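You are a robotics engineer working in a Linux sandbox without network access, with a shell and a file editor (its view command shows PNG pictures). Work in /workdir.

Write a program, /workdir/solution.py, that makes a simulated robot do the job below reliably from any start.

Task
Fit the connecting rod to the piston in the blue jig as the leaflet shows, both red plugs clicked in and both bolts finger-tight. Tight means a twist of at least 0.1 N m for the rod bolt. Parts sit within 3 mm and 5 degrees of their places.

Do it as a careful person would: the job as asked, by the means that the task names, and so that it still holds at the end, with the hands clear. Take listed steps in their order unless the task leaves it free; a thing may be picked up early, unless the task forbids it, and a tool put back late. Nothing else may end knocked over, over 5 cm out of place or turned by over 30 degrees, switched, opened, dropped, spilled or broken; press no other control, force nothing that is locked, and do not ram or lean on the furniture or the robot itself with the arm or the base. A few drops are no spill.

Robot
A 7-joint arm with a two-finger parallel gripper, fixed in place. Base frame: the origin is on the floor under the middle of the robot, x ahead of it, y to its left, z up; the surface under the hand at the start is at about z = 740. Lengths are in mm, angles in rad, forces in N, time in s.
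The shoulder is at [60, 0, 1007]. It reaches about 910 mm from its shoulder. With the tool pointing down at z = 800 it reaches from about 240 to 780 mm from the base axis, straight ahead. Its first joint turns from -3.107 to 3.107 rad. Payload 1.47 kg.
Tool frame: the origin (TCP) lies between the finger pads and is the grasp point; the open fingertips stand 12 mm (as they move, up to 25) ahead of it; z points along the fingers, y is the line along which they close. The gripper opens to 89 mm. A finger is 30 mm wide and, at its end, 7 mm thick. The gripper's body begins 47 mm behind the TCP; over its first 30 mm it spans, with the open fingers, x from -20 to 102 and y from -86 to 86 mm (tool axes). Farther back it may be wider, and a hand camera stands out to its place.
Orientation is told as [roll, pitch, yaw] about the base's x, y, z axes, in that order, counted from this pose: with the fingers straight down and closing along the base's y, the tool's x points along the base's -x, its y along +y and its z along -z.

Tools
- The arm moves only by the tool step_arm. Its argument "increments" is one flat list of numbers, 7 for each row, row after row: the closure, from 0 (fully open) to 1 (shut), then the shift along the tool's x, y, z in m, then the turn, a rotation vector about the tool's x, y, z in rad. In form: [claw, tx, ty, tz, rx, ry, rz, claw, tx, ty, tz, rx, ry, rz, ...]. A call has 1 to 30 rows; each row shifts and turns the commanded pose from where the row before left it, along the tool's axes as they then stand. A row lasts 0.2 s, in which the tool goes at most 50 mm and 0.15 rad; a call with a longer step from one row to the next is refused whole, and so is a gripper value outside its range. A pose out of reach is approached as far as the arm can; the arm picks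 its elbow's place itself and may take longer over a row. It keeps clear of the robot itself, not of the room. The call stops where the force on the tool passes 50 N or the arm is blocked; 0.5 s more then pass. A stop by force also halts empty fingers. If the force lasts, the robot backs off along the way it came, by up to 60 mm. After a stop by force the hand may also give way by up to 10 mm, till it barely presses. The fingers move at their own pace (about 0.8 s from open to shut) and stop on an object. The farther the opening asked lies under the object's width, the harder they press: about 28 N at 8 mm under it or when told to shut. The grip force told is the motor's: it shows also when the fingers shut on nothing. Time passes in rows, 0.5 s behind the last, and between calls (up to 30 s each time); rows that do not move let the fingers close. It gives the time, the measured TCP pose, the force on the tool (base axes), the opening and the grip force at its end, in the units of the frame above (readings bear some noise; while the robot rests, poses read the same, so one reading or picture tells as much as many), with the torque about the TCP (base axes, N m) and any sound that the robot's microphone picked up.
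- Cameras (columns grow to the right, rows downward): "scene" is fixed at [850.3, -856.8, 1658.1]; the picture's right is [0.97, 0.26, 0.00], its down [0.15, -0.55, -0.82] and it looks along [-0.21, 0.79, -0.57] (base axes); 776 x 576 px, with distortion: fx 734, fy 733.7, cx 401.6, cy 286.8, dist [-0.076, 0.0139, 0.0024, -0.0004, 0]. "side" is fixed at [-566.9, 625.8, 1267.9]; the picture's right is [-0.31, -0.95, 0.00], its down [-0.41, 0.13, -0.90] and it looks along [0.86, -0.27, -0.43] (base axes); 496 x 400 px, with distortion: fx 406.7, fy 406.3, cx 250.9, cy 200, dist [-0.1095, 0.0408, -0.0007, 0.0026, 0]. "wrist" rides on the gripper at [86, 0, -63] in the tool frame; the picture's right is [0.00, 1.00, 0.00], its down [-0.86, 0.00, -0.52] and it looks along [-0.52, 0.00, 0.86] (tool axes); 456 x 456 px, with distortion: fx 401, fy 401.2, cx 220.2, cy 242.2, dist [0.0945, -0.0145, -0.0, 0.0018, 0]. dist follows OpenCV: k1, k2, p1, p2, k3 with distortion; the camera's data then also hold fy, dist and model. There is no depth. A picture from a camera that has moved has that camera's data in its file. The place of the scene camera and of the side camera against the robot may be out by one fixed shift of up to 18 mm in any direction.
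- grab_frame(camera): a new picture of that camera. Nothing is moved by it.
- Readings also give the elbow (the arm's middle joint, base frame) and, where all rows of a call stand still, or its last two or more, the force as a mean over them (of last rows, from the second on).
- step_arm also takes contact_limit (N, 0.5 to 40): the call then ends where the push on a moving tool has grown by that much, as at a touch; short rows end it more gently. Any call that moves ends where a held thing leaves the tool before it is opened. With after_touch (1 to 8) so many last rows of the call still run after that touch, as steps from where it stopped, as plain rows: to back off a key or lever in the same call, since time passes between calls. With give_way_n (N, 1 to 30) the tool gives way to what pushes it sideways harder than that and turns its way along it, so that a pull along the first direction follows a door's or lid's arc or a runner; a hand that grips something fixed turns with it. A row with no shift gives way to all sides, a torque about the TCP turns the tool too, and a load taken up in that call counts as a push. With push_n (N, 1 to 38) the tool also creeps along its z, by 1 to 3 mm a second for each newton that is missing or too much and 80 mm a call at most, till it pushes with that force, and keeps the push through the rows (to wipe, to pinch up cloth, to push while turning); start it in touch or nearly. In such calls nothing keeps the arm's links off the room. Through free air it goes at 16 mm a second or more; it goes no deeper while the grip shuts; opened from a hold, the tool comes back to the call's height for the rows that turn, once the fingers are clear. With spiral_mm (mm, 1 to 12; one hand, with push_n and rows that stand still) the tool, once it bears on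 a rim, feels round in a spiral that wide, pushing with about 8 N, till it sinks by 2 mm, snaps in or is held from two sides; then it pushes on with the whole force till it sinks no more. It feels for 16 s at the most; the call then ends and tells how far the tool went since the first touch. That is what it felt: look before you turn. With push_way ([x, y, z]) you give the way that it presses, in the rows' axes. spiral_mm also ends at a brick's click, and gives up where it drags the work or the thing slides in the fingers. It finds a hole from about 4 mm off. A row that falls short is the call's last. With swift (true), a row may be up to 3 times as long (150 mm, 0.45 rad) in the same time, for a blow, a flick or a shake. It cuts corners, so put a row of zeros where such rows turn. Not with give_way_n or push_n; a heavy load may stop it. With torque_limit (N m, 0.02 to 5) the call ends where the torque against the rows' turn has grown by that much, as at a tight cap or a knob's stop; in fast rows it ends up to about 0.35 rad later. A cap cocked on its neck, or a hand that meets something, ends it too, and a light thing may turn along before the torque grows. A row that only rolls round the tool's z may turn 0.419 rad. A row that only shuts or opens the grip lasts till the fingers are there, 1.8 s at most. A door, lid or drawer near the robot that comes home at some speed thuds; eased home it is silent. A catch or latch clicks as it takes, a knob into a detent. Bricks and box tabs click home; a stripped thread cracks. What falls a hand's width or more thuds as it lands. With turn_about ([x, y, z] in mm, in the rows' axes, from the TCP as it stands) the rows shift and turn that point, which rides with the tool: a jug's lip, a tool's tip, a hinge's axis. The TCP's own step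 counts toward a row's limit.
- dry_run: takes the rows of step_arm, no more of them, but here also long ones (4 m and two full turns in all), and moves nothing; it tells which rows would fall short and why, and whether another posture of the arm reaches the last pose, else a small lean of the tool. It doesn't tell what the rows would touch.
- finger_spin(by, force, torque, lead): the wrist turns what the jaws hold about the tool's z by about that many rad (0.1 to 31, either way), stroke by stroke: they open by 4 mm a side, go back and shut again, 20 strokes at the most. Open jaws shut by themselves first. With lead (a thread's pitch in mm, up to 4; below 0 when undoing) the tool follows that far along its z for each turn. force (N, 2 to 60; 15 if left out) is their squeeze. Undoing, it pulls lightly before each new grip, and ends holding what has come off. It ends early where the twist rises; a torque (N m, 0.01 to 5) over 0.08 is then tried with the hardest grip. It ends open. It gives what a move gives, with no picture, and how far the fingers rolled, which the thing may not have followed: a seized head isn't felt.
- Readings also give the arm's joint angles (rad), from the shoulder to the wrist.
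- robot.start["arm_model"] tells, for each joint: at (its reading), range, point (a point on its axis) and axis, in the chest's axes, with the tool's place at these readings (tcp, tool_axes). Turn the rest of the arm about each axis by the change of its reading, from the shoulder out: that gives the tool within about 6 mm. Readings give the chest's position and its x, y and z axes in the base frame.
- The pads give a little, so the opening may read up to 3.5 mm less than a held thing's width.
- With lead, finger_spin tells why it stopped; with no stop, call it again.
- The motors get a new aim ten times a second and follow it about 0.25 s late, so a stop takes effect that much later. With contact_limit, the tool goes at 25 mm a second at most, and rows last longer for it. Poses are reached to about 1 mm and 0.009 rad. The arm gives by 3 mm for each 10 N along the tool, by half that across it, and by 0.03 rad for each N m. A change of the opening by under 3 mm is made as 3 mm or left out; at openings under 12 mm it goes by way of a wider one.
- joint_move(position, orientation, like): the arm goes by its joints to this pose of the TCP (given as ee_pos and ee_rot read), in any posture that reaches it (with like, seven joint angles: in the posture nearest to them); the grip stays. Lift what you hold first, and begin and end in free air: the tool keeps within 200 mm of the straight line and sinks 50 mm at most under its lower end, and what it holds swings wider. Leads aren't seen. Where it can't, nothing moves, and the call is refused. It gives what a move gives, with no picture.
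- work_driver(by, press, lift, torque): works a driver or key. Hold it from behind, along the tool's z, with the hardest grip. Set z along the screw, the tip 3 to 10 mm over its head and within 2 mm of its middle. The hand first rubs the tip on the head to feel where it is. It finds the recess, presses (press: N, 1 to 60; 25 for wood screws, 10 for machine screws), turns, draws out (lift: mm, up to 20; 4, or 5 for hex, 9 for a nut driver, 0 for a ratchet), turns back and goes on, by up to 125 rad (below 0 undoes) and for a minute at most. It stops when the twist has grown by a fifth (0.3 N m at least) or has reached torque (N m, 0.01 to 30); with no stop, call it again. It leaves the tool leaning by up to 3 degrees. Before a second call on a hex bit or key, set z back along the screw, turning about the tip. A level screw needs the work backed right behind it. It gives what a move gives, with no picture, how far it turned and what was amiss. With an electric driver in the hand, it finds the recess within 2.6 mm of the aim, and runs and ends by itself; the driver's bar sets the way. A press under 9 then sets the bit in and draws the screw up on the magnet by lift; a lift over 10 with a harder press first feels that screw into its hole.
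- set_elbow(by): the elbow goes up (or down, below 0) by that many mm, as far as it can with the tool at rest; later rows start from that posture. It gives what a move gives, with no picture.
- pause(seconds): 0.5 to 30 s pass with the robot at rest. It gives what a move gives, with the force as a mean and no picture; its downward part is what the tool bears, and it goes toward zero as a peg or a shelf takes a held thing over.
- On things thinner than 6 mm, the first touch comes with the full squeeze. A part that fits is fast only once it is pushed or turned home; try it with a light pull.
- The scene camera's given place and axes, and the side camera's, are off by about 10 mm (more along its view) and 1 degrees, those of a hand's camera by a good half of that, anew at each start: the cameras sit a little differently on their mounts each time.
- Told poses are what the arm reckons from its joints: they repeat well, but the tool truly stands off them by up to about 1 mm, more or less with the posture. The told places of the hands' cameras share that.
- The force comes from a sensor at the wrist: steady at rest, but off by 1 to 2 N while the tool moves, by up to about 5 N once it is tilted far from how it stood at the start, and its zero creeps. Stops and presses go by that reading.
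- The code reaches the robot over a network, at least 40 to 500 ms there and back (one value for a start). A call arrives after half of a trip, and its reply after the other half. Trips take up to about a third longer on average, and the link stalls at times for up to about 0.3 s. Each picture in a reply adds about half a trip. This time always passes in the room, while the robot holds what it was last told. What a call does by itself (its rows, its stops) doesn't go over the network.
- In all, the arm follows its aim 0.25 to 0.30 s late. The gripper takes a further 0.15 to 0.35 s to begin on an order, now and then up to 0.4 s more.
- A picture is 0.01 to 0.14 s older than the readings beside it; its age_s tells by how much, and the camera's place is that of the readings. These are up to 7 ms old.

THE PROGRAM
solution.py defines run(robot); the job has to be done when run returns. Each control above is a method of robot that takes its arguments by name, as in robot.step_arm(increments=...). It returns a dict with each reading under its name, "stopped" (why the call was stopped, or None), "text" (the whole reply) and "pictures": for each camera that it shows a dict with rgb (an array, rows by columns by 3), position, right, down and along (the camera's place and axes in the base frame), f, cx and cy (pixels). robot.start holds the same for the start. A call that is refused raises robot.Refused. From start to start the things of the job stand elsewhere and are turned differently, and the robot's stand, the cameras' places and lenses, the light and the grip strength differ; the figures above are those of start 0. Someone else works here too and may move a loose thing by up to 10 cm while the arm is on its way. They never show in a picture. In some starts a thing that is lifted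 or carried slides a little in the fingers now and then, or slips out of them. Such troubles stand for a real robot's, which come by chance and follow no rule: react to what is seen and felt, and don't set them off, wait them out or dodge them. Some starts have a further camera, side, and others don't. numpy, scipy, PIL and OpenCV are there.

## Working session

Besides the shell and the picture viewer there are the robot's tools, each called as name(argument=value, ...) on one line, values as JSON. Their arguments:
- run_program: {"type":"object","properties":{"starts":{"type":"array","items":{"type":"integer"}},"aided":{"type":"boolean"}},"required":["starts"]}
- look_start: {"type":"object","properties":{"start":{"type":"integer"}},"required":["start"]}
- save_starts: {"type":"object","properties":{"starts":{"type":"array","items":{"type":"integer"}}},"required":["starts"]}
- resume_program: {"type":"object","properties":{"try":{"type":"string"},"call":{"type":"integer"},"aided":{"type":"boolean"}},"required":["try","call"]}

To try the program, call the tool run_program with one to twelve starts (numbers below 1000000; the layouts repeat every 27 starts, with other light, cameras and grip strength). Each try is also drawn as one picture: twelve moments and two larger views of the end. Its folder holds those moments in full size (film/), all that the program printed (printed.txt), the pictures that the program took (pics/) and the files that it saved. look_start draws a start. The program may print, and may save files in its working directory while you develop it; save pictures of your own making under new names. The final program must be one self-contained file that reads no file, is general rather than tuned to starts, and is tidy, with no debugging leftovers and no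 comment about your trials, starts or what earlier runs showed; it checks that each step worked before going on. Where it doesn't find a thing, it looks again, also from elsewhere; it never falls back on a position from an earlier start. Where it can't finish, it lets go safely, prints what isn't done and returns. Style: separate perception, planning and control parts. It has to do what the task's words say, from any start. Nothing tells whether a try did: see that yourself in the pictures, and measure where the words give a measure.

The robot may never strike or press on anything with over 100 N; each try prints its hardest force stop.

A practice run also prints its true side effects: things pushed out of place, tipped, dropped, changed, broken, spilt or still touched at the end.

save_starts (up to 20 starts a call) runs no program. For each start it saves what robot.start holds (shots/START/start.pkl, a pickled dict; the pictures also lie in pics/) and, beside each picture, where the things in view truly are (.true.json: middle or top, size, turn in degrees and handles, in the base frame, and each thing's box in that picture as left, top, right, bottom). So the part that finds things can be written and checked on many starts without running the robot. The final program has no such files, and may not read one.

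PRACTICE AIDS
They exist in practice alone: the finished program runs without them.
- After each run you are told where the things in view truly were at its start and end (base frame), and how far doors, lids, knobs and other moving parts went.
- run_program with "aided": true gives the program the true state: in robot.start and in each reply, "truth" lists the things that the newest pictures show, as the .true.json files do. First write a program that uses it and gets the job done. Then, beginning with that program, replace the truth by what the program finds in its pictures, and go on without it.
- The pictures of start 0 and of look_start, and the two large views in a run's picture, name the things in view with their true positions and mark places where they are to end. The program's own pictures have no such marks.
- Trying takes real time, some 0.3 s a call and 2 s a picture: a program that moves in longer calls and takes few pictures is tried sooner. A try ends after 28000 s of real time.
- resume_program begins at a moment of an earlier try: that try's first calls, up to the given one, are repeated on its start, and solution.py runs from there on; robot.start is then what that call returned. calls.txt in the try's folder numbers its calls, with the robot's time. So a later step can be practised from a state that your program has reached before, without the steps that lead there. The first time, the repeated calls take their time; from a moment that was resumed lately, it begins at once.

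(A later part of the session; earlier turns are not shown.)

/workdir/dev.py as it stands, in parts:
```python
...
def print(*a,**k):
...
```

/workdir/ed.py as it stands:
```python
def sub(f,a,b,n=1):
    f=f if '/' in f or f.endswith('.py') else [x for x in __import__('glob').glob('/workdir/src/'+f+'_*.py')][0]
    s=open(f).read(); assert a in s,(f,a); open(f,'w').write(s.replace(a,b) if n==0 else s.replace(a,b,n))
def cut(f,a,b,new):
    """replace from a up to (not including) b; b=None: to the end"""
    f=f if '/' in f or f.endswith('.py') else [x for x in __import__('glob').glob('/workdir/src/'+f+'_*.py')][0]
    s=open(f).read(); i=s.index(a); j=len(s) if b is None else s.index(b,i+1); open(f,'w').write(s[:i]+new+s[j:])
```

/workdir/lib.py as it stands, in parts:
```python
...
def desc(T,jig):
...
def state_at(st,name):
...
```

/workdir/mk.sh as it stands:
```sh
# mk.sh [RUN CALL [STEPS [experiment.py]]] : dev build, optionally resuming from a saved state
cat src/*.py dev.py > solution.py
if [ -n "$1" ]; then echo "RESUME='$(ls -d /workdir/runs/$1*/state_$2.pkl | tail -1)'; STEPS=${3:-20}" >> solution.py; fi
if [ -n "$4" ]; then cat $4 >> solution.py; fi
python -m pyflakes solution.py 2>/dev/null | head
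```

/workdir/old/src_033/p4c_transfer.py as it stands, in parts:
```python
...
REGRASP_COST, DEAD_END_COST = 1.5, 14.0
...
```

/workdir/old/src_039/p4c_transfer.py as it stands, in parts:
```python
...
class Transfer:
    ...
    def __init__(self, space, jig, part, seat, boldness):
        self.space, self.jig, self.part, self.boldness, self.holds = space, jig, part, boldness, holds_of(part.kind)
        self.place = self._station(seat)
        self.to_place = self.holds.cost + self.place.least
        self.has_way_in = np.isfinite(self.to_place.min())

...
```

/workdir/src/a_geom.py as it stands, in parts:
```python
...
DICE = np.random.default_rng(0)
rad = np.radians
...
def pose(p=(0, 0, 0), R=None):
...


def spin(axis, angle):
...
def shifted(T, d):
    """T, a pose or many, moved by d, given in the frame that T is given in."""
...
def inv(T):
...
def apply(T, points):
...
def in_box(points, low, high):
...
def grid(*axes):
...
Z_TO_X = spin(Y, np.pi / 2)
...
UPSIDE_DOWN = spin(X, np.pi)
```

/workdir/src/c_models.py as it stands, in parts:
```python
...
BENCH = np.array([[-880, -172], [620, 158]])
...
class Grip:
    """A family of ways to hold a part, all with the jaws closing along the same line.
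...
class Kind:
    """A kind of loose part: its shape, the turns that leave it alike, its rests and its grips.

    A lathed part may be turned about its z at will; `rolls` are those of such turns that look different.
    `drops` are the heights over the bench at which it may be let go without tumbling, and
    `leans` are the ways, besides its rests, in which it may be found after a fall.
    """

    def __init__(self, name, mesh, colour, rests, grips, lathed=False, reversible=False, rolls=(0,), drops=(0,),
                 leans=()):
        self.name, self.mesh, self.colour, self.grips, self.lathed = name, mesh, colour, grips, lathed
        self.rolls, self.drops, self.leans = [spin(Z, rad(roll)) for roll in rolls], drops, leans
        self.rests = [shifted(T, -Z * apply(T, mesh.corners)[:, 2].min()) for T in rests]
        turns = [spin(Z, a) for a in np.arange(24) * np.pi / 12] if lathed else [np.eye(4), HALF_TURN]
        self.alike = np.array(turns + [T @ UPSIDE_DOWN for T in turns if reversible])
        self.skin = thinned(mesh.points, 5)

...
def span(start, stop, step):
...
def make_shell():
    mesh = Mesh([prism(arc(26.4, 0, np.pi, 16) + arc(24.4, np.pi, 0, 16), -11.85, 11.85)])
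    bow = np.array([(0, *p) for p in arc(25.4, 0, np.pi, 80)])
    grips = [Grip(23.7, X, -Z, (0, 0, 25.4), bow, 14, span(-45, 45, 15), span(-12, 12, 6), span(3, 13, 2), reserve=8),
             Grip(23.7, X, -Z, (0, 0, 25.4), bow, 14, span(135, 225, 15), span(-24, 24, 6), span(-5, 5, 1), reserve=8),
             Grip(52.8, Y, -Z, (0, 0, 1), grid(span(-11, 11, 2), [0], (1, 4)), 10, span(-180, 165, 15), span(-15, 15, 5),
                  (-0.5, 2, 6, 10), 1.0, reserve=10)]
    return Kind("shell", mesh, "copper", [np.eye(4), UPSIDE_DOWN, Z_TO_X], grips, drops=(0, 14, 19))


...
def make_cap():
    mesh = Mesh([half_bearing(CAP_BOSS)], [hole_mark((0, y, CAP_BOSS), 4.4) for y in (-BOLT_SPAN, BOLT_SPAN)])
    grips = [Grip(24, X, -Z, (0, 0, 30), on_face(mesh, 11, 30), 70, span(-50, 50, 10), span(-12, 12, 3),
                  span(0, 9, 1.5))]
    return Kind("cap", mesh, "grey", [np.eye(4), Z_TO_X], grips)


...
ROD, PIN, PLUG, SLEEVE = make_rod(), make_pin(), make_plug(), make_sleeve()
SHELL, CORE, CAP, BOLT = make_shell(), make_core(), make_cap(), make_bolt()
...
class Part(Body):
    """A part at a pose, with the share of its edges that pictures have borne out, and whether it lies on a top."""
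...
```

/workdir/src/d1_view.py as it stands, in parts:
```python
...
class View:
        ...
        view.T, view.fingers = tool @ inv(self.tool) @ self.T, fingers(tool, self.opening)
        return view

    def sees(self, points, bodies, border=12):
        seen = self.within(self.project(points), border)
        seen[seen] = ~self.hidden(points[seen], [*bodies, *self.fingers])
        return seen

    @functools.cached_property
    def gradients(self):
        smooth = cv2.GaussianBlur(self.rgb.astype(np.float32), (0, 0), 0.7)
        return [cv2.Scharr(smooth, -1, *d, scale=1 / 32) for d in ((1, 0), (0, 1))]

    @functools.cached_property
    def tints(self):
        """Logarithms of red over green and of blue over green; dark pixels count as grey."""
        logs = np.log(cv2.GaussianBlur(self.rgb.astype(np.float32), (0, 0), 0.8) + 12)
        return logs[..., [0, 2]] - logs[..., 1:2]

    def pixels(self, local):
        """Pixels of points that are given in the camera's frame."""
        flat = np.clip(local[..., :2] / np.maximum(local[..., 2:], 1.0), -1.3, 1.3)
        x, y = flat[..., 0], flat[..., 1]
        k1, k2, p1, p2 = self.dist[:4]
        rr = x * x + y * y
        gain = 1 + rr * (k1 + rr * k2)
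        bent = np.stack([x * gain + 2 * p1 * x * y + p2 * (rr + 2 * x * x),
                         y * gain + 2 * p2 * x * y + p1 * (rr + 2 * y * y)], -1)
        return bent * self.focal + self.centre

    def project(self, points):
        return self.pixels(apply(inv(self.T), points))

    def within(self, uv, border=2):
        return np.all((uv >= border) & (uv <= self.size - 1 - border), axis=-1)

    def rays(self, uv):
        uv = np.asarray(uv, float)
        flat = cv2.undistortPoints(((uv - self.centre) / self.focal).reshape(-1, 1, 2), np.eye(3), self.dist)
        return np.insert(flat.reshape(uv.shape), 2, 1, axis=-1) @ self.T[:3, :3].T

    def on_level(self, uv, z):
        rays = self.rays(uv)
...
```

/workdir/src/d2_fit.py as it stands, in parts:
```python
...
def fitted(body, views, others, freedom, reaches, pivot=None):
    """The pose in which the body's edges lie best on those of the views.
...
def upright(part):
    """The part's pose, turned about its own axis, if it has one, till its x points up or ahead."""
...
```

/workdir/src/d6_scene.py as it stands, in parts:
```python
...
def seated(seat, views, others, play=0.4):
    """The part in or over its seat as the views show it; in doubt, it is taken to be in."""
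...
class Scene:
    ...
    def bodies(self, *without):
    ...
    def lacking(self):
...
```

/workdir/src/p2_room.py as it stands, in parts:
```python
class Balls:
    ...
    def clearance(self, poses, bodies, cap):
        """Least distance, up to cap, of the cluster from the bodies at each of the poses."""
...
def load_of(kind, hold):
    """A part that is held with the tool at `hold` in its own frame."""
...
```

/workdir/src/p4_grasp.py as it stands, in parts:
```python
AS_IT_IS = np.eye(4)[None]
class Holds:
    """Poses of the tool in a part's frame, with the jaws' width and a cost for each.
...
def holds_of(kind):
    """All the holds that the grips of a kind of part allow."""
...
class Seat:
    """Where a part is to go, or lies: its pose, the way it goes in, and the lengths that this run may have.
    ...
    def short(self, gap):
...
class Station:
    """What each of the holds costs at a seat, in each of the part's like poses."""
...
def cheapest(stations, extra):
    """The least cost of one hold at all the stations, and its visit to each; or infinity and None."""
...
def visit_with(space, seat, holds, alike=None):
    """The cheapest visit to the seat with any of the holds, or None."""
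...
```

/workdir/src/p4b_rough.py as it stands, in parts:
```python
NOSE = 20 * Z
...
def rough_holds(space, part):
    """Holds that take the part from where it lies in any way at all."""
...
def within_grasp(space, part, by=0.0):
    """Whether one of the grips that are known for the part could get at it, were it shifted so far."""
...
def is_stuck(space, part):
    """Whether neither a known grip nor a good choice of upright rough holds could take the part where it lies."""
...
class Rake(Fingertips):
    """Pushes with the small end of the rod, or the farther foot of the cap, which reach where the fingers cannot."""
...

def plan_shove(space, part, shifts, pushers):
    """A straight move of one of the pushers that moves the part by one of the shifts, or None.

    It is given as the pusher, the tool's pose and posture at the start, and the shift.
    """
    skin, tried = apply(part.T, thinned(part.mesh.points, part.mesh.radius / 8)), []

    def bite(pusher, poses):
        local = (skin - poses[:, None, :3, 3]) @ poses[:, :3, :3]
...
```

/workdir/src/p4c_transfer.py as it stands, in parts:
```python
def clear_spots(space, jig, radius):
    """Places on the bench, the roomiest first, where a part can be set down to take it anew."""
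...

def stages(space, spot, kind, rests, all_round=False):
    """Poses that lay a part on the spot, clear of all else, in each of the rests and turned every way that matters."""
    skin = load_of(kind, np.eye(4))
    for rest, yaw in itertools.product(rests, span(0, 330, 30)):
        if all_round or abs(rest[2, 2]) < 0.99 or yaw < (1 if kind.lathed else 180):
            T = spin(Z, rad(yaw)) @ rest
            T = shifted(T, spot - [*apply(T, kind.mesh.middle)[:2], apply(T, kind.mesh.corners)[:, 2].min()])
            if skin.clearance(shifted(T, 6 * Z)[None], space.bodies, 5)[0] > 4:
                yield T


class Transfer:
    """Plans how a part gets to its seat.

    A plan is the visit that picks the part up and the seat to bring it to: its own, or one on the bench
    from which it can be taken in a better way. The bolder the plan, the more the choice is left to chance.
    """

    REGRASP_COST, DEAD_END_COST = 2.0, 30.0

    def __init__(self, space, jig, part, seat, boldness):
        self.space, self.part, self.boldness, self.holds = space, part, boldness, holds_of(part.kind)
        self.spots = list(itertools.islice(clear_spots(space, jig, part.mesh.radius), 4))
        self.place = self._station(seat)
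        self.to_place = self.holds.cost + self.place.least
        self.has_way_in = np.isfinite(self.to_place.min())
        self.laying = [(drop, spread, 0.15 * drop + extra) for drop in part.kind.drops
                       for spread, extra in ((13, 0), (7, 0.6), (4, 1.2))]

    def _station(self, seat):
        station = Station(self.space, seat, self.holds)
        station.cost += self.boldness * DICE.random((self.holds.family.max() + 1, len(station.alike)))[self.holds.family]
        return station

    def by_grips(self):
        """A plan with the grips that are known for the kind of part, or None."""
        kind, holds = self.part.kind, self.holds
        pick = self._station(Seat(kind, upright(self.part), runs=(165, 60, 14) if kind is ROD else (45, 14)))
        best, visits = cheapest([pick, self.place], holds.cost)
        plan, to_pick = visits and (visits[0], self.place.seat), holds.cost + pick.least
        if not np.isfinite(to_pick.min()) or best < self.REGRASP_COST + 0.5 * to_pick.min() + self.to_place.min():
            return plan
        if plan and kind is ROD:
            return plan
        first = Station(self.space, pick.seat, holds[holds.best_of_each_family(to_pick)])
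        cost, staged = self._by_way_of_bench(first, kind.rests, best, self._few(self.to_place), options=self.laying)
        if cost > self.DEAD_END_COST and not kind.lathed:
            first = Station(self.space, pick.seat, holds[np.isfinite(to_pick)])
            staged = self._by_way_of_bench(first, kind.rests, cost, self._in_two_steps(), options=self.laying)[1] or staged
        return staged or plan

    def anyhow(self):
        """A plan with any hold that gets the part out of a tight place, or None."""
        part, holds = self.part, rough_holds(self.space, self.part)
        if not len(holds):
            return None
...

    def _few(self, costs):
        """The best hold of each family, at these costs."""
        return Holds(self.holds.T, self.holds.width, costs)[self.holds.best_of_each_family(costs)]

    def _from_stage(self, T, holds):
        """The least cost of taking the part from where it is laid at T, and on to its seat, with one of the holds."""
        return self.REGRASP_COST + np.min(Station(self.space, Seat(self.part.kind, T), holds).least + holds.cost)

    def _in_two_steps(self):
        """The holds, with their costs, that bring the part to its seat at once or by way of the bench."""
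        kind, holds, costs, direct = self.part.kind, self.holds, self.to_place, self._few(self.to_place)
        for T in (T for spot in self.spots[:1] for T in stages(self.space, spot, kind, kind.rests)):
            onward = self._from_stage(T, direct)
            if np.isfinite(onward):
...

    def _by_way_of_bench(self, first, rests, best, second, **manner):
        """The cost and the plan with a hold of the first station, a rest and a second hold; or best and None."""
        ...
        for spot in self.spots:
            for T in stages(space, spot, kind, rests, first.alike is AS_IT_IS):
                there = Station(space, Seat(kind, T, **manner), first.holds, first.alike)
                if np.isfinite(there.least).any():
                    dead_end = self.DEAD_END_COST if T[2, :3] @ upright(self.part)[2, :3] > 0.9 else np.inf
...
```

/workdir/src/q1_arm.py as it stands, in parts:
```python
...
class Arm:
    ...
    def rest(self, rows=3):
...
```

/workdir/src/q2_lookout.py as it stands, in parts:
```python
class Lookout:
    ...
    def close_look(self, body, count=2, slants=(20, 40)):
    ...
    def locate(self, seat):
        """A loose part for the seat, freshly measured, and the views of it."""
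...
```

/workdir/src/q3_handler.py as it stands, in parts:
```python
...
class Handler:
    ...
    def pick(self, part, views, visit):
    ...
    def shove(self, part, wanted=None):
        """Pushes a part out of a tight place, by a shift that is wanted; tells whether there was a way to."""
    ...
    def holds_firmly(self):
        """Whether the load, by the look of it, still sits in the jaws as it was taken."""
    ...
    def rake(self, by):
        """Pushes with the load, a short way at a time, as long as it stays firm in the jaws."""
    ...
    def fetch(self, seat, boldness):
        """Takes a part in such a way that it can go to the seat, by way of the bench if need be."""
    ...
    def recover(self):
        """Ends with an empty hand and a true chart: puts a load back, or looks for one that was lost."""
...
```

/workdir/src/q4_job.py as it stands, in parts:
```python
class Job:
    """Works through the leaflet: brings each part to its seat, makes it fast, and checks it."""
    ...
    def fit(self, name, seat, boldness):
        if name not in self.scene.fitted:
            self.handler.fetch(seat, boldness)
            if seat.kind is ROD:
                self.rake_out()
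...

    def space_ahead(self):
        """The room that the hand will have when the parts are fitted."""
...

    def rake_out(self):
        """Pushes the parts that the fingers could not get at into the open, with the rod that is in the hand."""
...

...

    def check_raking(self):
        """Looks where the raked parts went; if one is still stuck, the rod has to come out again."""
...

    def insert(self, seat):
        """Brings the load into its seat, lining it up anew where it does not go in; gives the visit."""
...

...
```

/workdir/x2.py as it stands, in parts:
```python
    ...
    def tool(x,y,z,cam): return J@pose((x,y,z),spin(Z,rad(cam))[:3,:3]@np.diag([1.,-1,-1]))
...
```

```bash
cd /workdir; export OMP_NUM_THREADS=1 OPENBLAS_NUM_THREADS=1; python - <<'E'
from ed import *
T='/workdir/src/p4c_transfer.py'; B='/workdir/src/p4b_rough.py'
sub('c','''    `drops` are the heights over the bench at which it may be let go without tumbling, and
    `leans` are the ways, besides its rests, in which it may be found after a fall.
''','''    `drops` are the heights over the bench at which it may be let go without tumbling,
    `leans` are the ways, besides its rests, in which it may be found after a fall, and
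    `tipped` is a pose, relative to its first rest, from which it falls into that rest by itself.
''')
sub('c','''                 leans=()):
''','''                 leans=(), tipped=None):
''')
sub('c',"self.rolls, self.drops, self.leans = [spin(Z, rad(roll)) for roll in rolls], drops, leans","self.rolls, self.drops, self.leans, self.tipped = [spin(Z, rad(roll)) for roll in rolls], drops, leans, tipped")
sub('c','''    return Kind("shell", mesh, "copper", [np.eye(4), UPSIDE_DOWN, Z_TO_X], grips, drops=(0, 14, 19))''',
'''    return Kind("shell", mesh, "copper", [UPSIDE_DOWN, np.eye(4), Z_TO_X], grips, drops=(0, 14, 19),
                tipped=pose((0, 41, 0)) @ spin(X, np.pi / 2))''')
sub('c','''                  span(0, 9, 1.5))]
    return Kind("cap", mesh, "grey", [np.eye(4), Z_TO_X], grips)''','''                  span(0, 9, 1.5)),
             Grip(12.2, Z, -X, (0, 0, 27.8), grid(span(-11, 11, 2), (-12, 0, 12), [27.8]), 22, [0], [0], (4, 7, 10), 1.0)]
    return Kind("cap", mesh, "grey", [np.eye(4), Z_TO_X], grips,
                tipped=pose(12 * X) @ spin(Y, rad(28)) @ pose(-12 * X))''')
sub(T,'''class Transfer:
''','''def source(kind, T):
    """The place from which a part is taken; the rod has far to rise, and may call for a nearly level tool."""
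    return Seat(kind, T, runs=(165, 60, 14), steepest=rad(80)) if kind is ROD else Seat(kind, T)


class Transfer:
''')
sub(T,"pick = self._station(Seat(kind, upright(self.part), runs=(165, 60, 14) if kind is ROD else (45, 14)))","pick = self._station(source(kind, upright(self.part)))")
sub(T,"Station(self.space, Seat(self.part.kind, T), holds).least + holds.cost)","Station(self.space, source(self.part.kind, T), holds).least + holds.cost)")
cut(T,"        if cost > self.DEAD_END_COST and not kind.lathed:","        return staged or plan",'''        first = Station(self.space, pick.seat, holds[np.isfinite(to_pick)])
        if cost > self.DEAD_END_COST and not kind.lathed:
            cost, twice = self._by_way_of_bench(first, kind.rests, cost, self._in_two_steps(), options=self.laying)
            staged = twice or staged
        if cost > self.DEAD_END_COST and kind.tipped is not None:
            staged = self._by_way_of_bench(first, kind.rests[:1], cost, self._few(self.to_place), kind.tipped,
                                           options=self.laying[:3])[1] or staged
''')
sub(T,"def _by_way_of_bench(self, first, rests, best, second, **manner):","def _by_way_of_bench(self, first, rests, best, second, tipped=None, **manner):")
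sub(T,'''            for T in stages(space, spot, kind, rests, first.alike is AS_IT_IS):
                there = Station(space, Seat(kind, T, **manner), first.holds, first.alike)
''','''            for T in stages(space, spot, kind, rests, first.alike is AS_IT_IS or tipped is not None):
                there = Station(space, Seat(kind, T if tipped is None else T @ tipped, **manner), first.holds, first.alike)
''')
sub(T,"        first = Station(self.space, pick.seat, holds[np.isfinite(to_pick)])\n        if cost > self.DEAD_END_COST and not kind.lathed:\n",
"        if cost > self.DEAD_END_COST and not kind.lathed:\n            first = Station(self.space, pick.seat, holds[np.isfinite(to_pick)])\n")
sub(B,'''def plan_shove(''','''def raking_holds(boldness):
    """Firm holds on the cap: the better, the farther its foot stands out from the fingertips and from the camera."""
    holds = holds_of(CAP)
    holds = holds[holds.cost < 0.3]
    feet = np.array([Rake(CAP, T, 24).nose for T in holds.T])
    chance = boldness * DICE.random(holds.family.max() + 1)[holds.family]
    return Holds(holds.T, holds.width, chance + 1.5 * (feet[:, 0] > 0) - 0.15 * np.linalg.norm(feet - NOSE, axis=1))


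def plan_shove(''')
sub('q4','''        if name not in self.scene.fitted:
            self.handler.fetch(seat, boldness)
''','''        if boldness and name not in self.scene.fitted and self.scene.lacking()[seat.kind]:
            self.look_in_seat(name, seat)
        if name not in self.scene.fitted:
            if boldness and seat.kind not in (ROD, CAP, BOLT):
                self.rake_with_cap(seat, boldness)
            self.handler.fetch(seat, boldness)
''')
cut('q4','    def rake_out(self):','    def check_raking(self):','''    def rake(self, part, space):
        """Pushes a part with the load, to where it can be taken in that space if possible; tells whether it tried."""
        def frees(by):
            return within_grasp(space, part, by) and within_grasp(space, part, 0.8 * by)

        return self.handler.shove(part, frees) or self.handler.shove(part)

    def rake_out(self):
        """Pushes the parts that the fingers could not get at into the open, with the rod that is in the hand."""
        ahead = self.space_ahead()
        stuck = [part for part in self.scene.loose if is_stuck(ahead, part)]
        self.to_rake = [part.kind for part in stuck]
        for part in stuck:
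            with contextlib.suppress(Setback):
                if self.handler.holds_firmly() and not self.rake(part, ahead):
                    self.to_rake.remove(part.kind)

    def rake_with_cap(self, seat, boldness):
        """Borrows the cap to draw the part for the seat into the open, if the fingers cannot get at it."""
        handler, (part, _) = self.handler, self.lookout.locate(seat)
        if is_stuck(handler.space(part), part):
            cap, views = self.lookout.locate(self.seats["cap"])
            visit = visit_with(handler.space(cap), source(CAP, cap.T), raking_holds(boldness))
            if visit:
                handler.pick(cap, views, visit)
                self.rake(part, handler.space(part))
                handler.recover()

''')
sub('q4','''    def insert(self, seat):''','''    def look_in_seat(self, name, seat):
        """Looks whether a part that was lost on its way has dropped into its seat, or stayed half in it."""
        views = self.lookout.close_look(Part(seat.kind, seat.short(10)), 3, (20, 40, 60))
        found = max((seated(Seat(seat.kind, seat.short(rise), seat.way), views, self.scene.bodies())
                     for rise in (0, 14, 28, 42)), key=lambda part: part.share)
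        if found.share > 0.38 and seat.kind is PLUG:
            self.scene.loose.append(found)
        elif found.share > 0.38:
            self.scene.fitted[name] = found

    def insert(self, seat):''')
E
sed -n '/def by_grips/,/def anyhow/p' src/p4c_transfer.py
cat > t68.py <<'E'
from lib import *
# awkward rests at a clear spot: is there a plan?
for st in map(int,sys.argv[2:]):
  for what in sys.argv[1].split(','):
    name={'rod':'rod','cap':'cap','arch':'lower shell'}[what]
    jig,space,part,seat=state_at(st,name); kind=seat.kind
    R={'rod':ROD.leans[-1],'cap':Z_TO_X,'arch':np.eye(4)}[what]
    spots=list(itertools.islice(clear_spots(space,jig,60),3))
    T=spin(Z,DICE.uniform(0,6.3))@R; T=shifted(T,spots[st%len(spots)]-[*apply(T,kind.mesh.middle)[:2],apply(T,kind.mesh.corners)[:,2].min()])
    p=Part(kind,T,.5,True); t=time.time(); tr=Transfer(space,jig,p,seat,0); r=tr.by_grips(); how='grips'
    if r is None: r=tr.anyhow(); how='rough'
    o='None'
    if r:
        v,goal=r; o='%s %s w %.0f -> '%(how,desc(v.tool,jig),v.width)
        w=visit_with(space,goal,Holds(v.hold,v.width),AS_IT_IS if how=='rough' else None)
        o+='seat' if goal is seat else 'stage %s z%s onward %.1f'%(apply(inv(jig),goal.T[:3,3]).round(),(jig[:3,:3].T@goal.T[:3,2]).round(2),tr._from_stage(goal.T,tr._few(tr.to_place)))
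        o+=' '+(desc(w.tool,jig)+' op %.0f'%w.opening if w else 'no visit')
    print(st,what,apply(inv(jig),p.middle).round(),o,'%.0fs'%(time.time()-t),flush=True)
E
(timeout 500 python t68.py rod,cap,arch 26 0 7 > v/o1.txt 2>&1 &  timeout 500 python t68.py rod,cap,arch 19 9 13 > v/o2.txt 2>&1; wait); cat v/o1.txt v/o2.txt
```

```text
    def by_grips(self):
        """A plan with the grips that are known for the kind of part, or None."""
        kind, holds = self.part.kind, self.holds
        pick = self._station(source(kind, upright(self.part)))
        best, visits = cheapest([pick, self.place], holds.cost)
        plan, to_pick = visits and (visits[0], self.place.seat), holds.cost + pick.least
        if not np.isfinite(to_pick.min()) or best < self.REGRASP_COST + 0.5 * to_pick.min() + self.to_place.min():
            return plan
        if plan and kind is ROD:
            return plan
        first = Station(self.space, pick.seat, holds[holds.best_of_each_family(to_pick)])
        cost, staged = self._by_way_of_bench(first, kind.rests, best, self._few(self.to_place), options=self.laying)
        if cost > self.DEAD_END_COST and not kind.lathed:
            first = Station(self.space, pick.seat, holds[np.isfinite(to_pick)])
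            cost, twice = self._by_way_of_bench(first, kind.rests, cost, self._in_two_steps(), options=self.laying)
            staged = twice or staged
        if cost > self.DEAD_END_COST and kind.tipped is not None:
            staged = self._by_way_of_bench(first, kind.rests[:1], cost, self._few(self.to_place), kind.tipped,
                                           options=self.laying[:3])[1] or staged
        return staged or plan

    def anyhow(self):
26 rod [420.  93.  32.] grips tilt 66 lean   0 cam   95 w 24 -> seat tilt 10 lean  -0 cam   90 op 32 1s
26 cap [520. -27.  12.] grips tilt  0 lean   0 cam   -8 w 12 -> stage [439. -67.   6.] z[-0.45  0.12  0.88] onward 3.5 tilt 62 lean -62 cam   75 op 19 7s
26 arch [420.  93.  13.] grips tilt 45 lean   0 cam   29 w 24 -> stage [340. -78.  26.] z[0.97 0.26 0.  ] onward 6.0 tilt 45 lean   0 cam   15 op 37 36s
0 rod [520. -57.  32.] rough tilt 30 lean   6 cam   45 w 20 -> stage [539.  15.  51.] z[0.25 0.94 0.24] onward inf tilt 30 lean   6 cam   75 op 24 15s
0 cap [440. -72.  12.] rough tilt 13 lean  -8 cam   -2 w 24 -> stage [437. -84.  12.] z[ 0.18  0.98 -0.  ] onward inf tilt 13 lean  -8 cam   -2 op 28 21s
0 arch [140.  93.  13.] grips tilt 30 lean  -0 cam  161 w 24 -> stage [ 31. -98.  26.] z[ 0.71 -0.71  0.  ] onward inf tilt 60 lean   0 cam  -45 op 37 28s
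7 rod [560.  33.  32.] grips tilt 66 lean  -0 cam  100 w 24 -> seat tilt 10 lean  -0 cam   90 op 32 1s
7 cap [420.  93.  12.] grips tilt  0 lean  -0 cam   17 w 12 -> stage [461.  -7.   6.] z[ 0.47 -0.    0.88] onward 3.5 tilt 62 lean  62 cam   90 op 19 8s
7 arch [560.  33.  13.] grips tilt  0 lean   0 cam  172 w 24 -> stage [460.  38.   0.] z[ 0. -0.  1.] onward inf tilt  0 lean   0 cam -180 op 37 14s
19 rod [480.  48.  32.] rough tilt 52 lean  15 cam   58 w 84 -> stage [553. -70.  51.] z[ 0.95 -0.17  0.24] onward inf tilt 52 lean  15 cam   88 op 88 21s
19 cap [380. -72.  12.] rough tilt 12 lean   5 cam   35 w 84 -> stage [129. -99.  12.] z[ 0.62 -0.79  0.  ] onward inf tilt 12 lean   5 cam  125 op 88 21s
19 arch [480. -57.  13.] grips tilt 45 lean   0 cam   -4 w 24 -> stage [119. -76.  26.] z[ 0.5  -0.87  0.  ] onward inf tilt 45 lean  -0 cam  -60 op 37 26s
9 rod [520.  18.  32.] grips tilt 76 lean   0 cam   39 w 24 -> seat tilt  0 lean   0 cam   90 op 32 1s
9 cap [440. -72.  12.] grips tilt  0 lean   0 cam   28 w 12 -> stage [441. -67.   6.] z[ 0.45 -0.12  0.88] onward 3.5 tilt 62 lean  62 cam   75 op 19 6s
9 arch [480.  33.  13.] grips tilt  0 lean  -0 cam  -45 w 24 -> stage [ 400. -127.    0.] z[-0. -0.  1.] onward inf tilt  0 lean   0 cam  135 op 37 12s
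13 rod [540. -72.  32.] rough tilt  1 lean  -1 cam  -74 w 20 -> stage [ 558. -144.   51.] z[ 0.24 -0.94  0.24] onward 4.2 tilt  1 lean  -1 cam  106 op 24 15s
13 cap [ 160. -102.   12.] grips tilt  0 lean  -0 cam   52 w 12 -> stage [439. -66.   6.] z[-0.33  0.33  0.88] onward 3.5 tilt 62 lean -62 cam   45 op 19 6s
13 arch [540. -72.  13.] grips tilt  0 lean  -0 cam   25 w 24 -> stage [180. -97.   0.] z[-0. -0.  1.] onward inf tilt  0 lean  -0 cam  -45 op 37 14s
```

```bash
cd /workdir; export OMP_NUM_THREADS=1 OPENBLAS_NUM_THREADS=1; python - <<'E'
from ed import *
T='/workdir/src/p4c_transfer.py'
cut(T,'def stages(','def source(','''def stages(space, spot, kind, rest, all_round=False):
    """Poses that lay a part on the spot, clear of all else, in a rest and turned every way that matters."""
    skin = load_of(kind, np.eye(4))
    for yaw in span(0, 330, 30):
        if all_round or abs(rest[2, 2]) < 0.99 or yaw < (1 if kind.lathed else 180):
            T = spin(Z, rad(yaw)) @ rest
            T = shifted(T, spot - [*apply(T, kind.mesh.middle)[:2], apply(T, kind.mesh.corners)[:, 2].min()])
            if skin.clearance(shifted(T, 6 * Z)[None], space.bodies, 5)[0] > 4:
                yield T


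''')
sub(T,"    REGRASP_COST, DEAD_END_COST = 2.0, 30.0","    REGRASP_COST, TIPPING_COST, DEAD_END_COST = 2.0, 8.0, 30.0")
cut(T,"        self.laying = [","    def _station(",'\n')
cut(T,"        cost, staged = self._by_way_of_bench(first, kind.rests, best","    def _few(",'''        cost, staged = self._by_way_of_bench(first, self._lays_at_rest, best, self._few(self.to_place))
        if cost > self.DEAD_END_COST and not kind.lathed:
            first = Station(self.space, pick.seat, holds[np.isfinite(to_pick)])
            staged = self._by_way_of_bench(first, self._lays_at_rest, cost, self._in_two_steps)[1] or staged
        return staged or plan

    def anyhow(self):
        """A plan with any hold that gets the part out of a tight place, or None."""
        part, holds = self.part, rough_holds(self.space, self.part)
        if not len(holds):
            return None
        pick = Seat(part.kind, part.T, runs=(45, 14, 5), options=[(0, 4, 0)], steepest=rad(100))
        first = Station(self.space, pick, holds, AS_IT_IS)
        cost, staged = self._by_way_of_bench(first, self._lays_as_it_is, np.inf, self._few(self.to_place))
        if cost > self.DEAD_END_COST and not part.kind.lathed:
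            staged = self._by_way_of_bench(first, self._lays_as_it_is, cost, self._in_two_steps)[1] or staged
        return staged

    def _lays_at_rest(self, spot):
        """Seats on the spot at which the part may be let go, each with the pose in which it comes to rest."""
        space, kind = self.space, self.part.kind
        spreads = ((13, 0), (7, 0.6), (4, 1.2))
        options = [(drop, spread, 0.15 * drop + extra) for drop in kind.drops for spread, extra in spreads]
        lays = [(Seat(kind, T, options=options), T) for rest in kind.rests for T in stages(space, spot, kind, rest)]
        if kind.tipped is not None:
            options = [(0, spread, self.TIPPING_COST + extra) for spread, extra in spreads]
            lays += [(Seat(kind, T @ kind.tipped, options=options), T) for T in stages(space, spot, kind, kind.rests[0], True)]
        return lays

    def _lays_as_it_is(self, spot):
        kind, options = self.part.kind, [(0, 4, 0), (3, 4, 1), (7, 4, 2)]
        return [(Seat(kind, T, options=options, steepest=rad(100)), T)
                for T in stages(self.space, spot, kind, pose(R=self.part.T[:3, :3]), True)]

''')
cut(T,"    def _in_two_steps(self):",None,'''    @functools.cached_property
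    def _in_two_steps(self):
        """The holds, with their costs, that bring the part to its seat at once or by way of the bench."""
        holds, costs, direct = self.holds, self.to_place, self._few(self.to_place)
        for seat, T in (lay for spot in self.spots[:2] for lay in self._lays_at_rest(spot)):
            onward = self._from_stage(T, direct)
            if np.isfinite(onward):
                costs = np.minimum(costs, onward + 0.5 * (holds.cost + Station(self.space, seat, holds).least))
        return Holds(holds.T, holds.width, costs)[np.isfinite(costs)]

    def _by_way_of_bench(self, first, lays, best, second):
        """The cost and the plan with a hold of the first station, a lay and a second hold; or best and None."""
        plan = None
        for spot in self.spots:
            for seat, T in lays(spot):
                there = Station(self.space, seat, first.holds, first.alike)
                if np.isfinite(there.least).any():
                    dead_end = self.DEAD_END_COST if T[2, :3] @ upright(self.part)[2, :3] > 0.9 else np.inf
                    onward = min(self._from_stage(T, second), dead_end) + self.boldness * DICE.random()
                    if onward + 0.5 * np.min(there.least + first.least + first.holds.cost) < best:
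                        cost, visits = cheapest([first, there], first.holds.cost)
                        if onward + 0.5 * cost < best:
                            best, plan = onward + 0.5 * cost, (visits[0], seat)
            if best < second.cost.min() + 7 or len(second) > 400 and best < self.DEAD_END_COST:
                break
        return best, plan
''')
s=open('t68.py').read().replace("tr._from_stage(goal.T,tr._few(tr.to_place))","min(tr._from_stage(goal.T,tr._in_two_steps),99)"); open('t68.py','w').write(s)
E
sed -n '/^class Transfer/,/def by_grips/p' src/p4c_transfer.py
(timeout 560 python t68.py cap,arch 26 0 7 > v/o1.txt 2>&1 &  timeout 560 python t68.py cap,arch 19 9 13 > v/o2.txt 2>&1; wait); cat v/o1.txt v/o2.txt
```

```text
class Transfer:
    """Plans how a part gets to its seat.

    A plan is the visit that picks the part up and the seat to bring it to: its own, or one on the bench
    from which it can be taken in a better way. The bolder the plan, the more the choice is left to chance.
    """

    REGRASP_COST, TIPPING_COST, DEAD_END_COST = 2.0, 8.0, 30.0

    def __init__(self, space, jig, part, seat, boldness):
        self.space, self.part, self.boldness, self.holds = space, part, boldness, holds_of(part.kind)
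        self.spots = list(itertools.islice(clear_spots(space, jig, part.mesh.radius), 4))
        self.place = self._station(seat)
        self.to_place = self.holds.cost + self.place.least
        self.has_way_in = np.isfinite(self.to_place.min())

    def _station(self, seat):
        station = Station(self.space, seat, self.holds)
        station.cost += self.boldness * DICE.random((self.holds.family.max() + 1, len(station.alike)))[self.holds.family]
        return station

    def by_grips(self):
26 cap [520. -27.  12.] grips tilt  0 lean   0 cam    5 w 12 -> stage [ 540. -111.    6.] z[-0.12  0.45  0.88] onward 3.5 tilt 62 lean  62 cam -165 op 25 14s
26 arch [420.  93.  13.] grips tilt 45 lean   0 cam   85 w 24 -> stage [ 551. -107.   26.] z[-0.26  0.97 -0.  ] onward 6.0 tilt 45 lean   0 cam  105 op 37 34s
0 cap [440. -72.  12.] rough tilt 13 lean  -5 cam   20 w 84 -> stage [456. -61.  12.] z[-0.93 -0.37  0.  ] onward 99.0 tilt 13 lean  -5 cam   20 op 88 30s
0 arch [140.  93.  13.] grips tilt  0 lean   0 cam  -47 w 24 -> stage [  60. -127.    0.] z[0. 0. 1.] onward 13.4 tilt  0 lean   0 cam  -45 op 37 41s
7 cap [420.  93.  12.] grips tilt  0 lean   0 cam  -67 w 12 -> stage [559.  -7.   6.] z[-0.47 -0.    0.88] onward 3.5 tilt 62 lean -62 cam   90 op 25 16s
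7 arch [560.  33.  13.] grips tilt 30 lean  -0 cam   -8 w 24 -> stage [524.  58.  26.] z[ 0.87 -0.5  -0.  ] onward 13.4 tilt 60 lean  -0 cam  -30 op 37 44s
19 cap [380. -72.  12.] rough tilt 14 lean  -3 cam   39 w 32 -> stage [ 129. -125.   12.] z[ 0.64  0.77 -0.  ] onward 10.5 tilt 14 lean  -3 cam  129 op 36 37s
19 arch [480. -57.  13.] rough tilt 43 lean -28 cam  -74 w 28 -> stage [ 140. -112.    0.] z[-0.  0.  1.] onward 13.4 tilt 43 lean -28 cam   16 op 32 51s
9 cap [440. -72.  12.] grips tilt  0 lean   0 cam  111 w 12 -> stage [439. -67.   6.] z[-0.45  0.12  0.88] onward 3.5 tilt 62 lean -62 cam   75 op 19 12s
9 arch [480.  33.  13.] grips tilt 45 lean  -0 cam    5 w 24 -> stage [ 180. -116.   26.] z[-0.97 -0.26 -0.  ] onward 6.5 tilt 45 lean   0 cam -165 op 37 39s
13 cap [ 160. -102.   12.] grips tilt  0 lean  -0 cam  -15 w 12 -> stage [441. -68.   6.] z[ 0.33 -0.33  0.88] onward 3.5 tilt 62 lean  62 cam   45 op 19 17s
13 arch [540. -72.  13.] grips tilt 45 lean  -0 cam   66 w 24 -> stage [ 391. -167.   26.] z[-0.26  0.97  0.  ] onward 6.3 tilt 45 lean   0 cam  105 op 37 45s
```

```bash
cd /workdir; export OMP_NUM_THREADS=1 OPENBLAS_NUM_THREADS=1; grep -n "def in_box" -A4 src/*.py | cut -c1-170; python - <<'E'
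from ed import *
T='/workdir/src/p4c_transfer.py'
sub(T,'''            lays += [(Seat(kind, T @ kind.tipped, options=options), T) for T in stages(space, spot, kind, kind.rests[0], True)]
        return lays
''','''            lays += [(Seat(kind, T @ kind.tipped, options=options), T)
                     for T in stages(space, spot, kind, kind.rests[0], True) if self._has_room_to_rock(T)]
        return lays

    def _has_room_to_rock(self, T):
        kind = self.part.kind
        ends = T @ np.array([kind.tipped, inv(kind.tipped)])
        return (in_box(apply(inv(self.jig), ends[:, :3, 3])[:, :2], BENCH[0] + 45, BENCH[1] - 45).all()
                and load_of(kind, np.eye(4)).clearance(shifted(ends, 6 * Z), self.space.bodies, 5).min() > 4)
''')
sub(T,"        self.space, self.part, self.boldness, self.holds = space, part, boldness, holds_of(part.kind)\n","        self.space, self.jig, self.part, self.boldness, self.holds = space, jig, part, boldness, holds_of(part.kind)\n")
E
grep -n "==\|!!!" runs/059_start108/log.txt | cut -c1-150; cat > e_bold.py <<'E'
_fit=Job.fit
Job.fit=lambda j,n,s,b,first=[]: (first.append(n),_fit(j,n,s,b+.5*(n==first[0])))[1]
E
```

```text
src/a_geom.py:109:def in_box(points, low, high):
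src/a_geom.py-110-    inside = (points > low) & (points < high)
src/a_geom.py-111-    return inside[..., 0] & inside[..., 1] & inside[..., -1]
src/a_geom.py-112-
src/a_geom.py-113-
6:== rod 0.0 [c94 p24] clock 170 real 246 cpu 87
18:== pin 0.0 [c127 p31] clock 310 real 403 cpu 126
29:== right plug 0.0 [c160 p37] clock 395 real 481 cpu 146
40:== left plug 0.0 [c194 p42] clock 480 real 544 cpu 150
51:== rear sleeve 0.0 [c225 p47] clock 543 real 595 cpu 153
54:  !!! the sleeve is no longer there [c245 p50]
55:== rear sleeve 0.5 [c245 p50] clock 594 real 635 cpu 165
69:== front sleeve 0.0 [c287 p58] clock 701 real 718 cpu 179
84:  !!! there is no way to take the sleeve [c360 p70]
85:== front sleeve 0.5 [c360 p70] clock 892 real 1199 cpu 550
90:  !!! there is no way to take the sleeve [c370 p72]
91:== front sleeve 1.0 [c370 p72] clock 945 real 1477 cpu 797
96:  !!! there is no way to take the sleeve [c380 p74]
97:== front sleeve 1.5 [c380 p74] clock 998 real 1770 cpu 1060
102:  !!! there is no way to take the sleeve [c390 p76]
103:== front sleeve 2.0 [c390 p76] clock 1051 real 2039 cpu 1305
108:  !!! there is no way to take the sleeve [c400 p78]
109:== front sleeve 2.5 [c400 p78] clock 1104 real 2332 cpu 1575
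114:  !!! there is no way to take the sleeve [c410 p80]
115:== front sleeve 3.0 [c410 p80] clock 1158 real 2635 cpu 1854
120:  !!! there is no way to take the sleeve [c420 p82]
```

```bash
cd /workdir; sed -n 69,90p runs/059_start108/log.txt | cut -c1-200; sh mk.sh 059_start108 360 1 e_bold.py
```

```text
== front sleeve 0.0 [c287 p58] clock 701 real 718 cpu 179
  confirm False sleeve [-60.6 126.7   8.3] lying 0.31 by 0.0 mm 0.0 deg [c301 p60]
  search sleeve [-60.6 126.7   8.3]
      confirm True bolt [-216.5  139.4    8.8] lying 0.51 by 0.6 mm 1.3 deg [c328 p66]
      confirm True shell [156.1  94.2  26.3] lying 0.65 by 0.3 mm 0.4 deg [c328 p66]
    review 6 new: sleeve [  7.5 129.8   8.3] lying 0.58 doubts [] lacking [] 5s [c328 p66]
  confirm True sleeve [  7.  129.8   8.2] lying 0.58 by 0.5 mm 0.0 deg [c338 p68]
  plan None 2s
  ROUGH None 27s
  SHOVE sleeve [  7.  129.8   8.2] lying 0.58 ('[ 30.1 118.4  33.8] tilt 40 lean -22 cam 26', 0.0, array([-20.,  -0.])) 102s
  true_up 2.0 0.002 -> 0.1 0.003
  confirm True sleeve [ -5.5 131.2   8.3] lying 0.61 by 3.8 mm 0.0 deg [c360 p70]
  plan None 1s
  ROUGH None 14s
  SHOVE sleeve [ -5.5 131.2   8.3] lying 0.61 None 181s
  !!! there is no way to take the sleeve [c360 p70]
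== front sleeve 0.5 [c360 p70] clock 892 real 1199 cpu 550
  confirm True sleeve [ -5.7 131.1   8.3] lying 0.60 by 0.2 mm 0.0 deg [c370 p72]
  plan None 1s
  ROUGH None 16s
  SHOVE sleeve [ -5.7 131.1   8.3] lying 0.60 None 216s
  !!! there is no way to take the sleeve [c370 p72]
```

resume_program(try="059_start108", call=360, aided=true)

```text
start 108: the program ran to its end; ended at 1261 s after 142 calls; force stops 0; side effects: none; picture: runs/062_start108/film.png
truly, at the start (base frame, mm): connecting rod middle [624.0, 129.0, 831.0], turned -37.0 degrees; rod bearing cap middle [850.0, -18.0, 757.0], turned -44.0 degrees; bare piston middle [549.0, 280.0, 790.0], turned -45.0 degrees; gudgeon pin middle [391.0, 497.0, 762.0], turned 11.0 degrees; bearing shell middle [726.0, 236.0, 753.0], turned 52.0 degrees; bearing shell middle [899.0, 68.0, 753.0], turned -49.0 degrees; yellow transit core middle [778.0, -103.0, 768.0], turned -125.0 degrees; dowel sleeve middle [595.0, 412.0, 748.0], turned -42.0 degrees; dowel sleeve middle [535.0, 406.0, 748.0], turned -166.0 degrees; red pin plug middle [385.0, 402.0, 767.0], turned 128.0 degrees; red pin plug middle [666.0, 12.0, 767.0], turned 127.0 degrees; rod bolt middle [506.0, 530.0, 746.0], turned -64.0 degrees; rod bolt middle [261.0, 396.0, 752.0], turned 126.0 degrees; orange rod stand middle [630.0, 137.0, 816.0], turned -37.0 degrees
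truly, at the end (base frame, mm): connecting rod middle [549.0, 279.0, 859.0], turned -45.0 degrees; rod bearing cap middle [851.0, -19.0, 757.0], turned -44.0 degrees; bare piston middle [549.0, 280.0, 790.0], turned -45.0 degrees; gudgeon pin middle [549.0, 280.0, 801.0], turned -45.0 degrees; bearing shell middle [726.0, 236.0, 753.0], turned 52.0 degrees; bearing shell middle [899.0, 68.0, 753.0], turned -49.0 degrees; yellow transit core middle [778.0, -103.0, 768.0], turned -125.0 degrees; dowel sleeve middle [523.0, 254.0, 937.0], turned -174.0 degrees; red pin plug middle [523.0, 306.0, 801.0], turned 44.0 degrees; red pin plug middle [575.0, 253.0, 801.0], turned 45.0 degrees; rod bolt middle [506.0, 530.0, 746.0], turned -64.0 degrees; rod bolt middle [261.0, 396.0, 752.0], turned 126.0 degrees; orange rod stand middle [631.0, 137.0, 816.0], turned -37.0 degrees
left []
```

```bash
cd /workdir; cut -c1-200 runs/062_start108/log.txt
```

```text
== front sleeve 0.5 [c361 p-1] clock 894 real 487 cpu 1
  confirm True sleeve [ -5.4 131.3   8.3] lying 0.64 by 0.2 mm 0.0 deg [c371 p1]
  SHOVE? stuck True sleeve [ -5.4 131.3   8.3] lying 0.64 24s
  confirm True cap [423.7   2.2  -0.5] lying 0.61 by 0.7 mm 0.2 deg [c378 p3]
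  picked op 23.9 refit 0.4 mm 0.0 deg [c388 p5]
  SHOVE sleeve [ -5.4 131.3   8.3] lying 0.64 ('[-39.3 114.3  52.3] tilt 36 lean 24 cam 169', 24.0, array([-79.,  -0.])) 60s
  pads 0.48 [-1.4  0.6] -0.9 deg true [-2. -0. -1.] tilt 24 p6
  true_up 1.5 0.005 -> 0.9 0.006
  pads 0.52 [0.1 0.1] 0.1 deg true [-2. -1. -0.] tilt 24 p7
  pads 0.57 [-0.1 -0.1] 0.0 deg true [-2. -0. -0.] tilt 24 p8
  pads 0.60 [0.3 0.3] 0.0 deg true [-2.  0. -0.] tilt 24 p9
  pads 0.63 [-0.2 -0.2] 0.0 deg true [-2.  0. -0.] tilt 24 p10
  pads 0.61 [0.1 0. ] -0.0 deg true [-2.  0. -1.] tilt 24 p11
  recover [-111.6  111.5   53.6] F[ 0.3  0.9 -4.5] op 23.9  [c417 p11]
  touch 4 [424.1 -20.6  45.6] F[ 0.1  1.  -1.1] op 23.9 the force on the tool changed by as much as w to go 5.6 [c427 p11]
  advanced short 0.6 [424.1 -20.6  45.6] F[ 0.1  1.  -1.1] op 23.9 the force on the tool changed by as much as w [c427 p11]
  left [424.7 -43.6  84.2] F[-0.3  0.4 -1.7] op 36.9  [c429 p11]
  search None [-84.4 131.2   8.4]
      confirm True bolt [-216.4  139.4    8.8] lying 0.52 by 0.2 mm 0.2 deg [c456 p17]
      confirm True sleeve [-78.6 131.1   8.4] lying 0.51 by 0.8 mm 0.0 deg [c456 p17]
    review 6 new:  doubts [[-198.0, -31.0], [-180.0, -34.0]] lacking [] 1s [c456 p17]
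  confirm True sleeve [-78.4 131.4   8.4] lying 0.56 by 0.4 mm 0.0 deg [c470 p19]
  plan ('[-85.5 118.9  31.2] tilt 15 lean 0 cam -120', 'w 12.0 op 25', '') 2s
  picked op 11.7 refit 0.5 mm 0.0 deg [c484 p21]
  carried [  0.  -22.  222.3] tilt 15 lean -0 cam 90 gap 3 op 20.0 [c488 p21]
  pads 0.79 [-0. -0.] -0.0 deg true [-1.  1. -1.] tilt 0 p22
  jig seen [ 0.1 -0.5  0. ]
  touch 4 [ -0.2 -22.5 220.4] F[-0.1  1.1  1.4] op 11.7 the force on the tool changed by as much as w to go 4.1 [c492 p22]
  advanced short -1.9 [ -0.2 -22.5 220.4] F[-0.1  1.1  1.4] op 11.7 the force on the tool changed by as much as w [c492 p22]
  left [ -0.1 -10.1 263.8] F[-0.2  0.8  0.5] op 19.5  [c494 p22]
  check 0.70 [ 0.4 -0.4  0.5] r[ 0.3  0.2 -0. ] true [-1.  0. -1.] tilt 0 [c500 p24]
FINAL pin [-1  1  0]/62;
end [c501 p24] clock 1261 real 906 cpu 116
```

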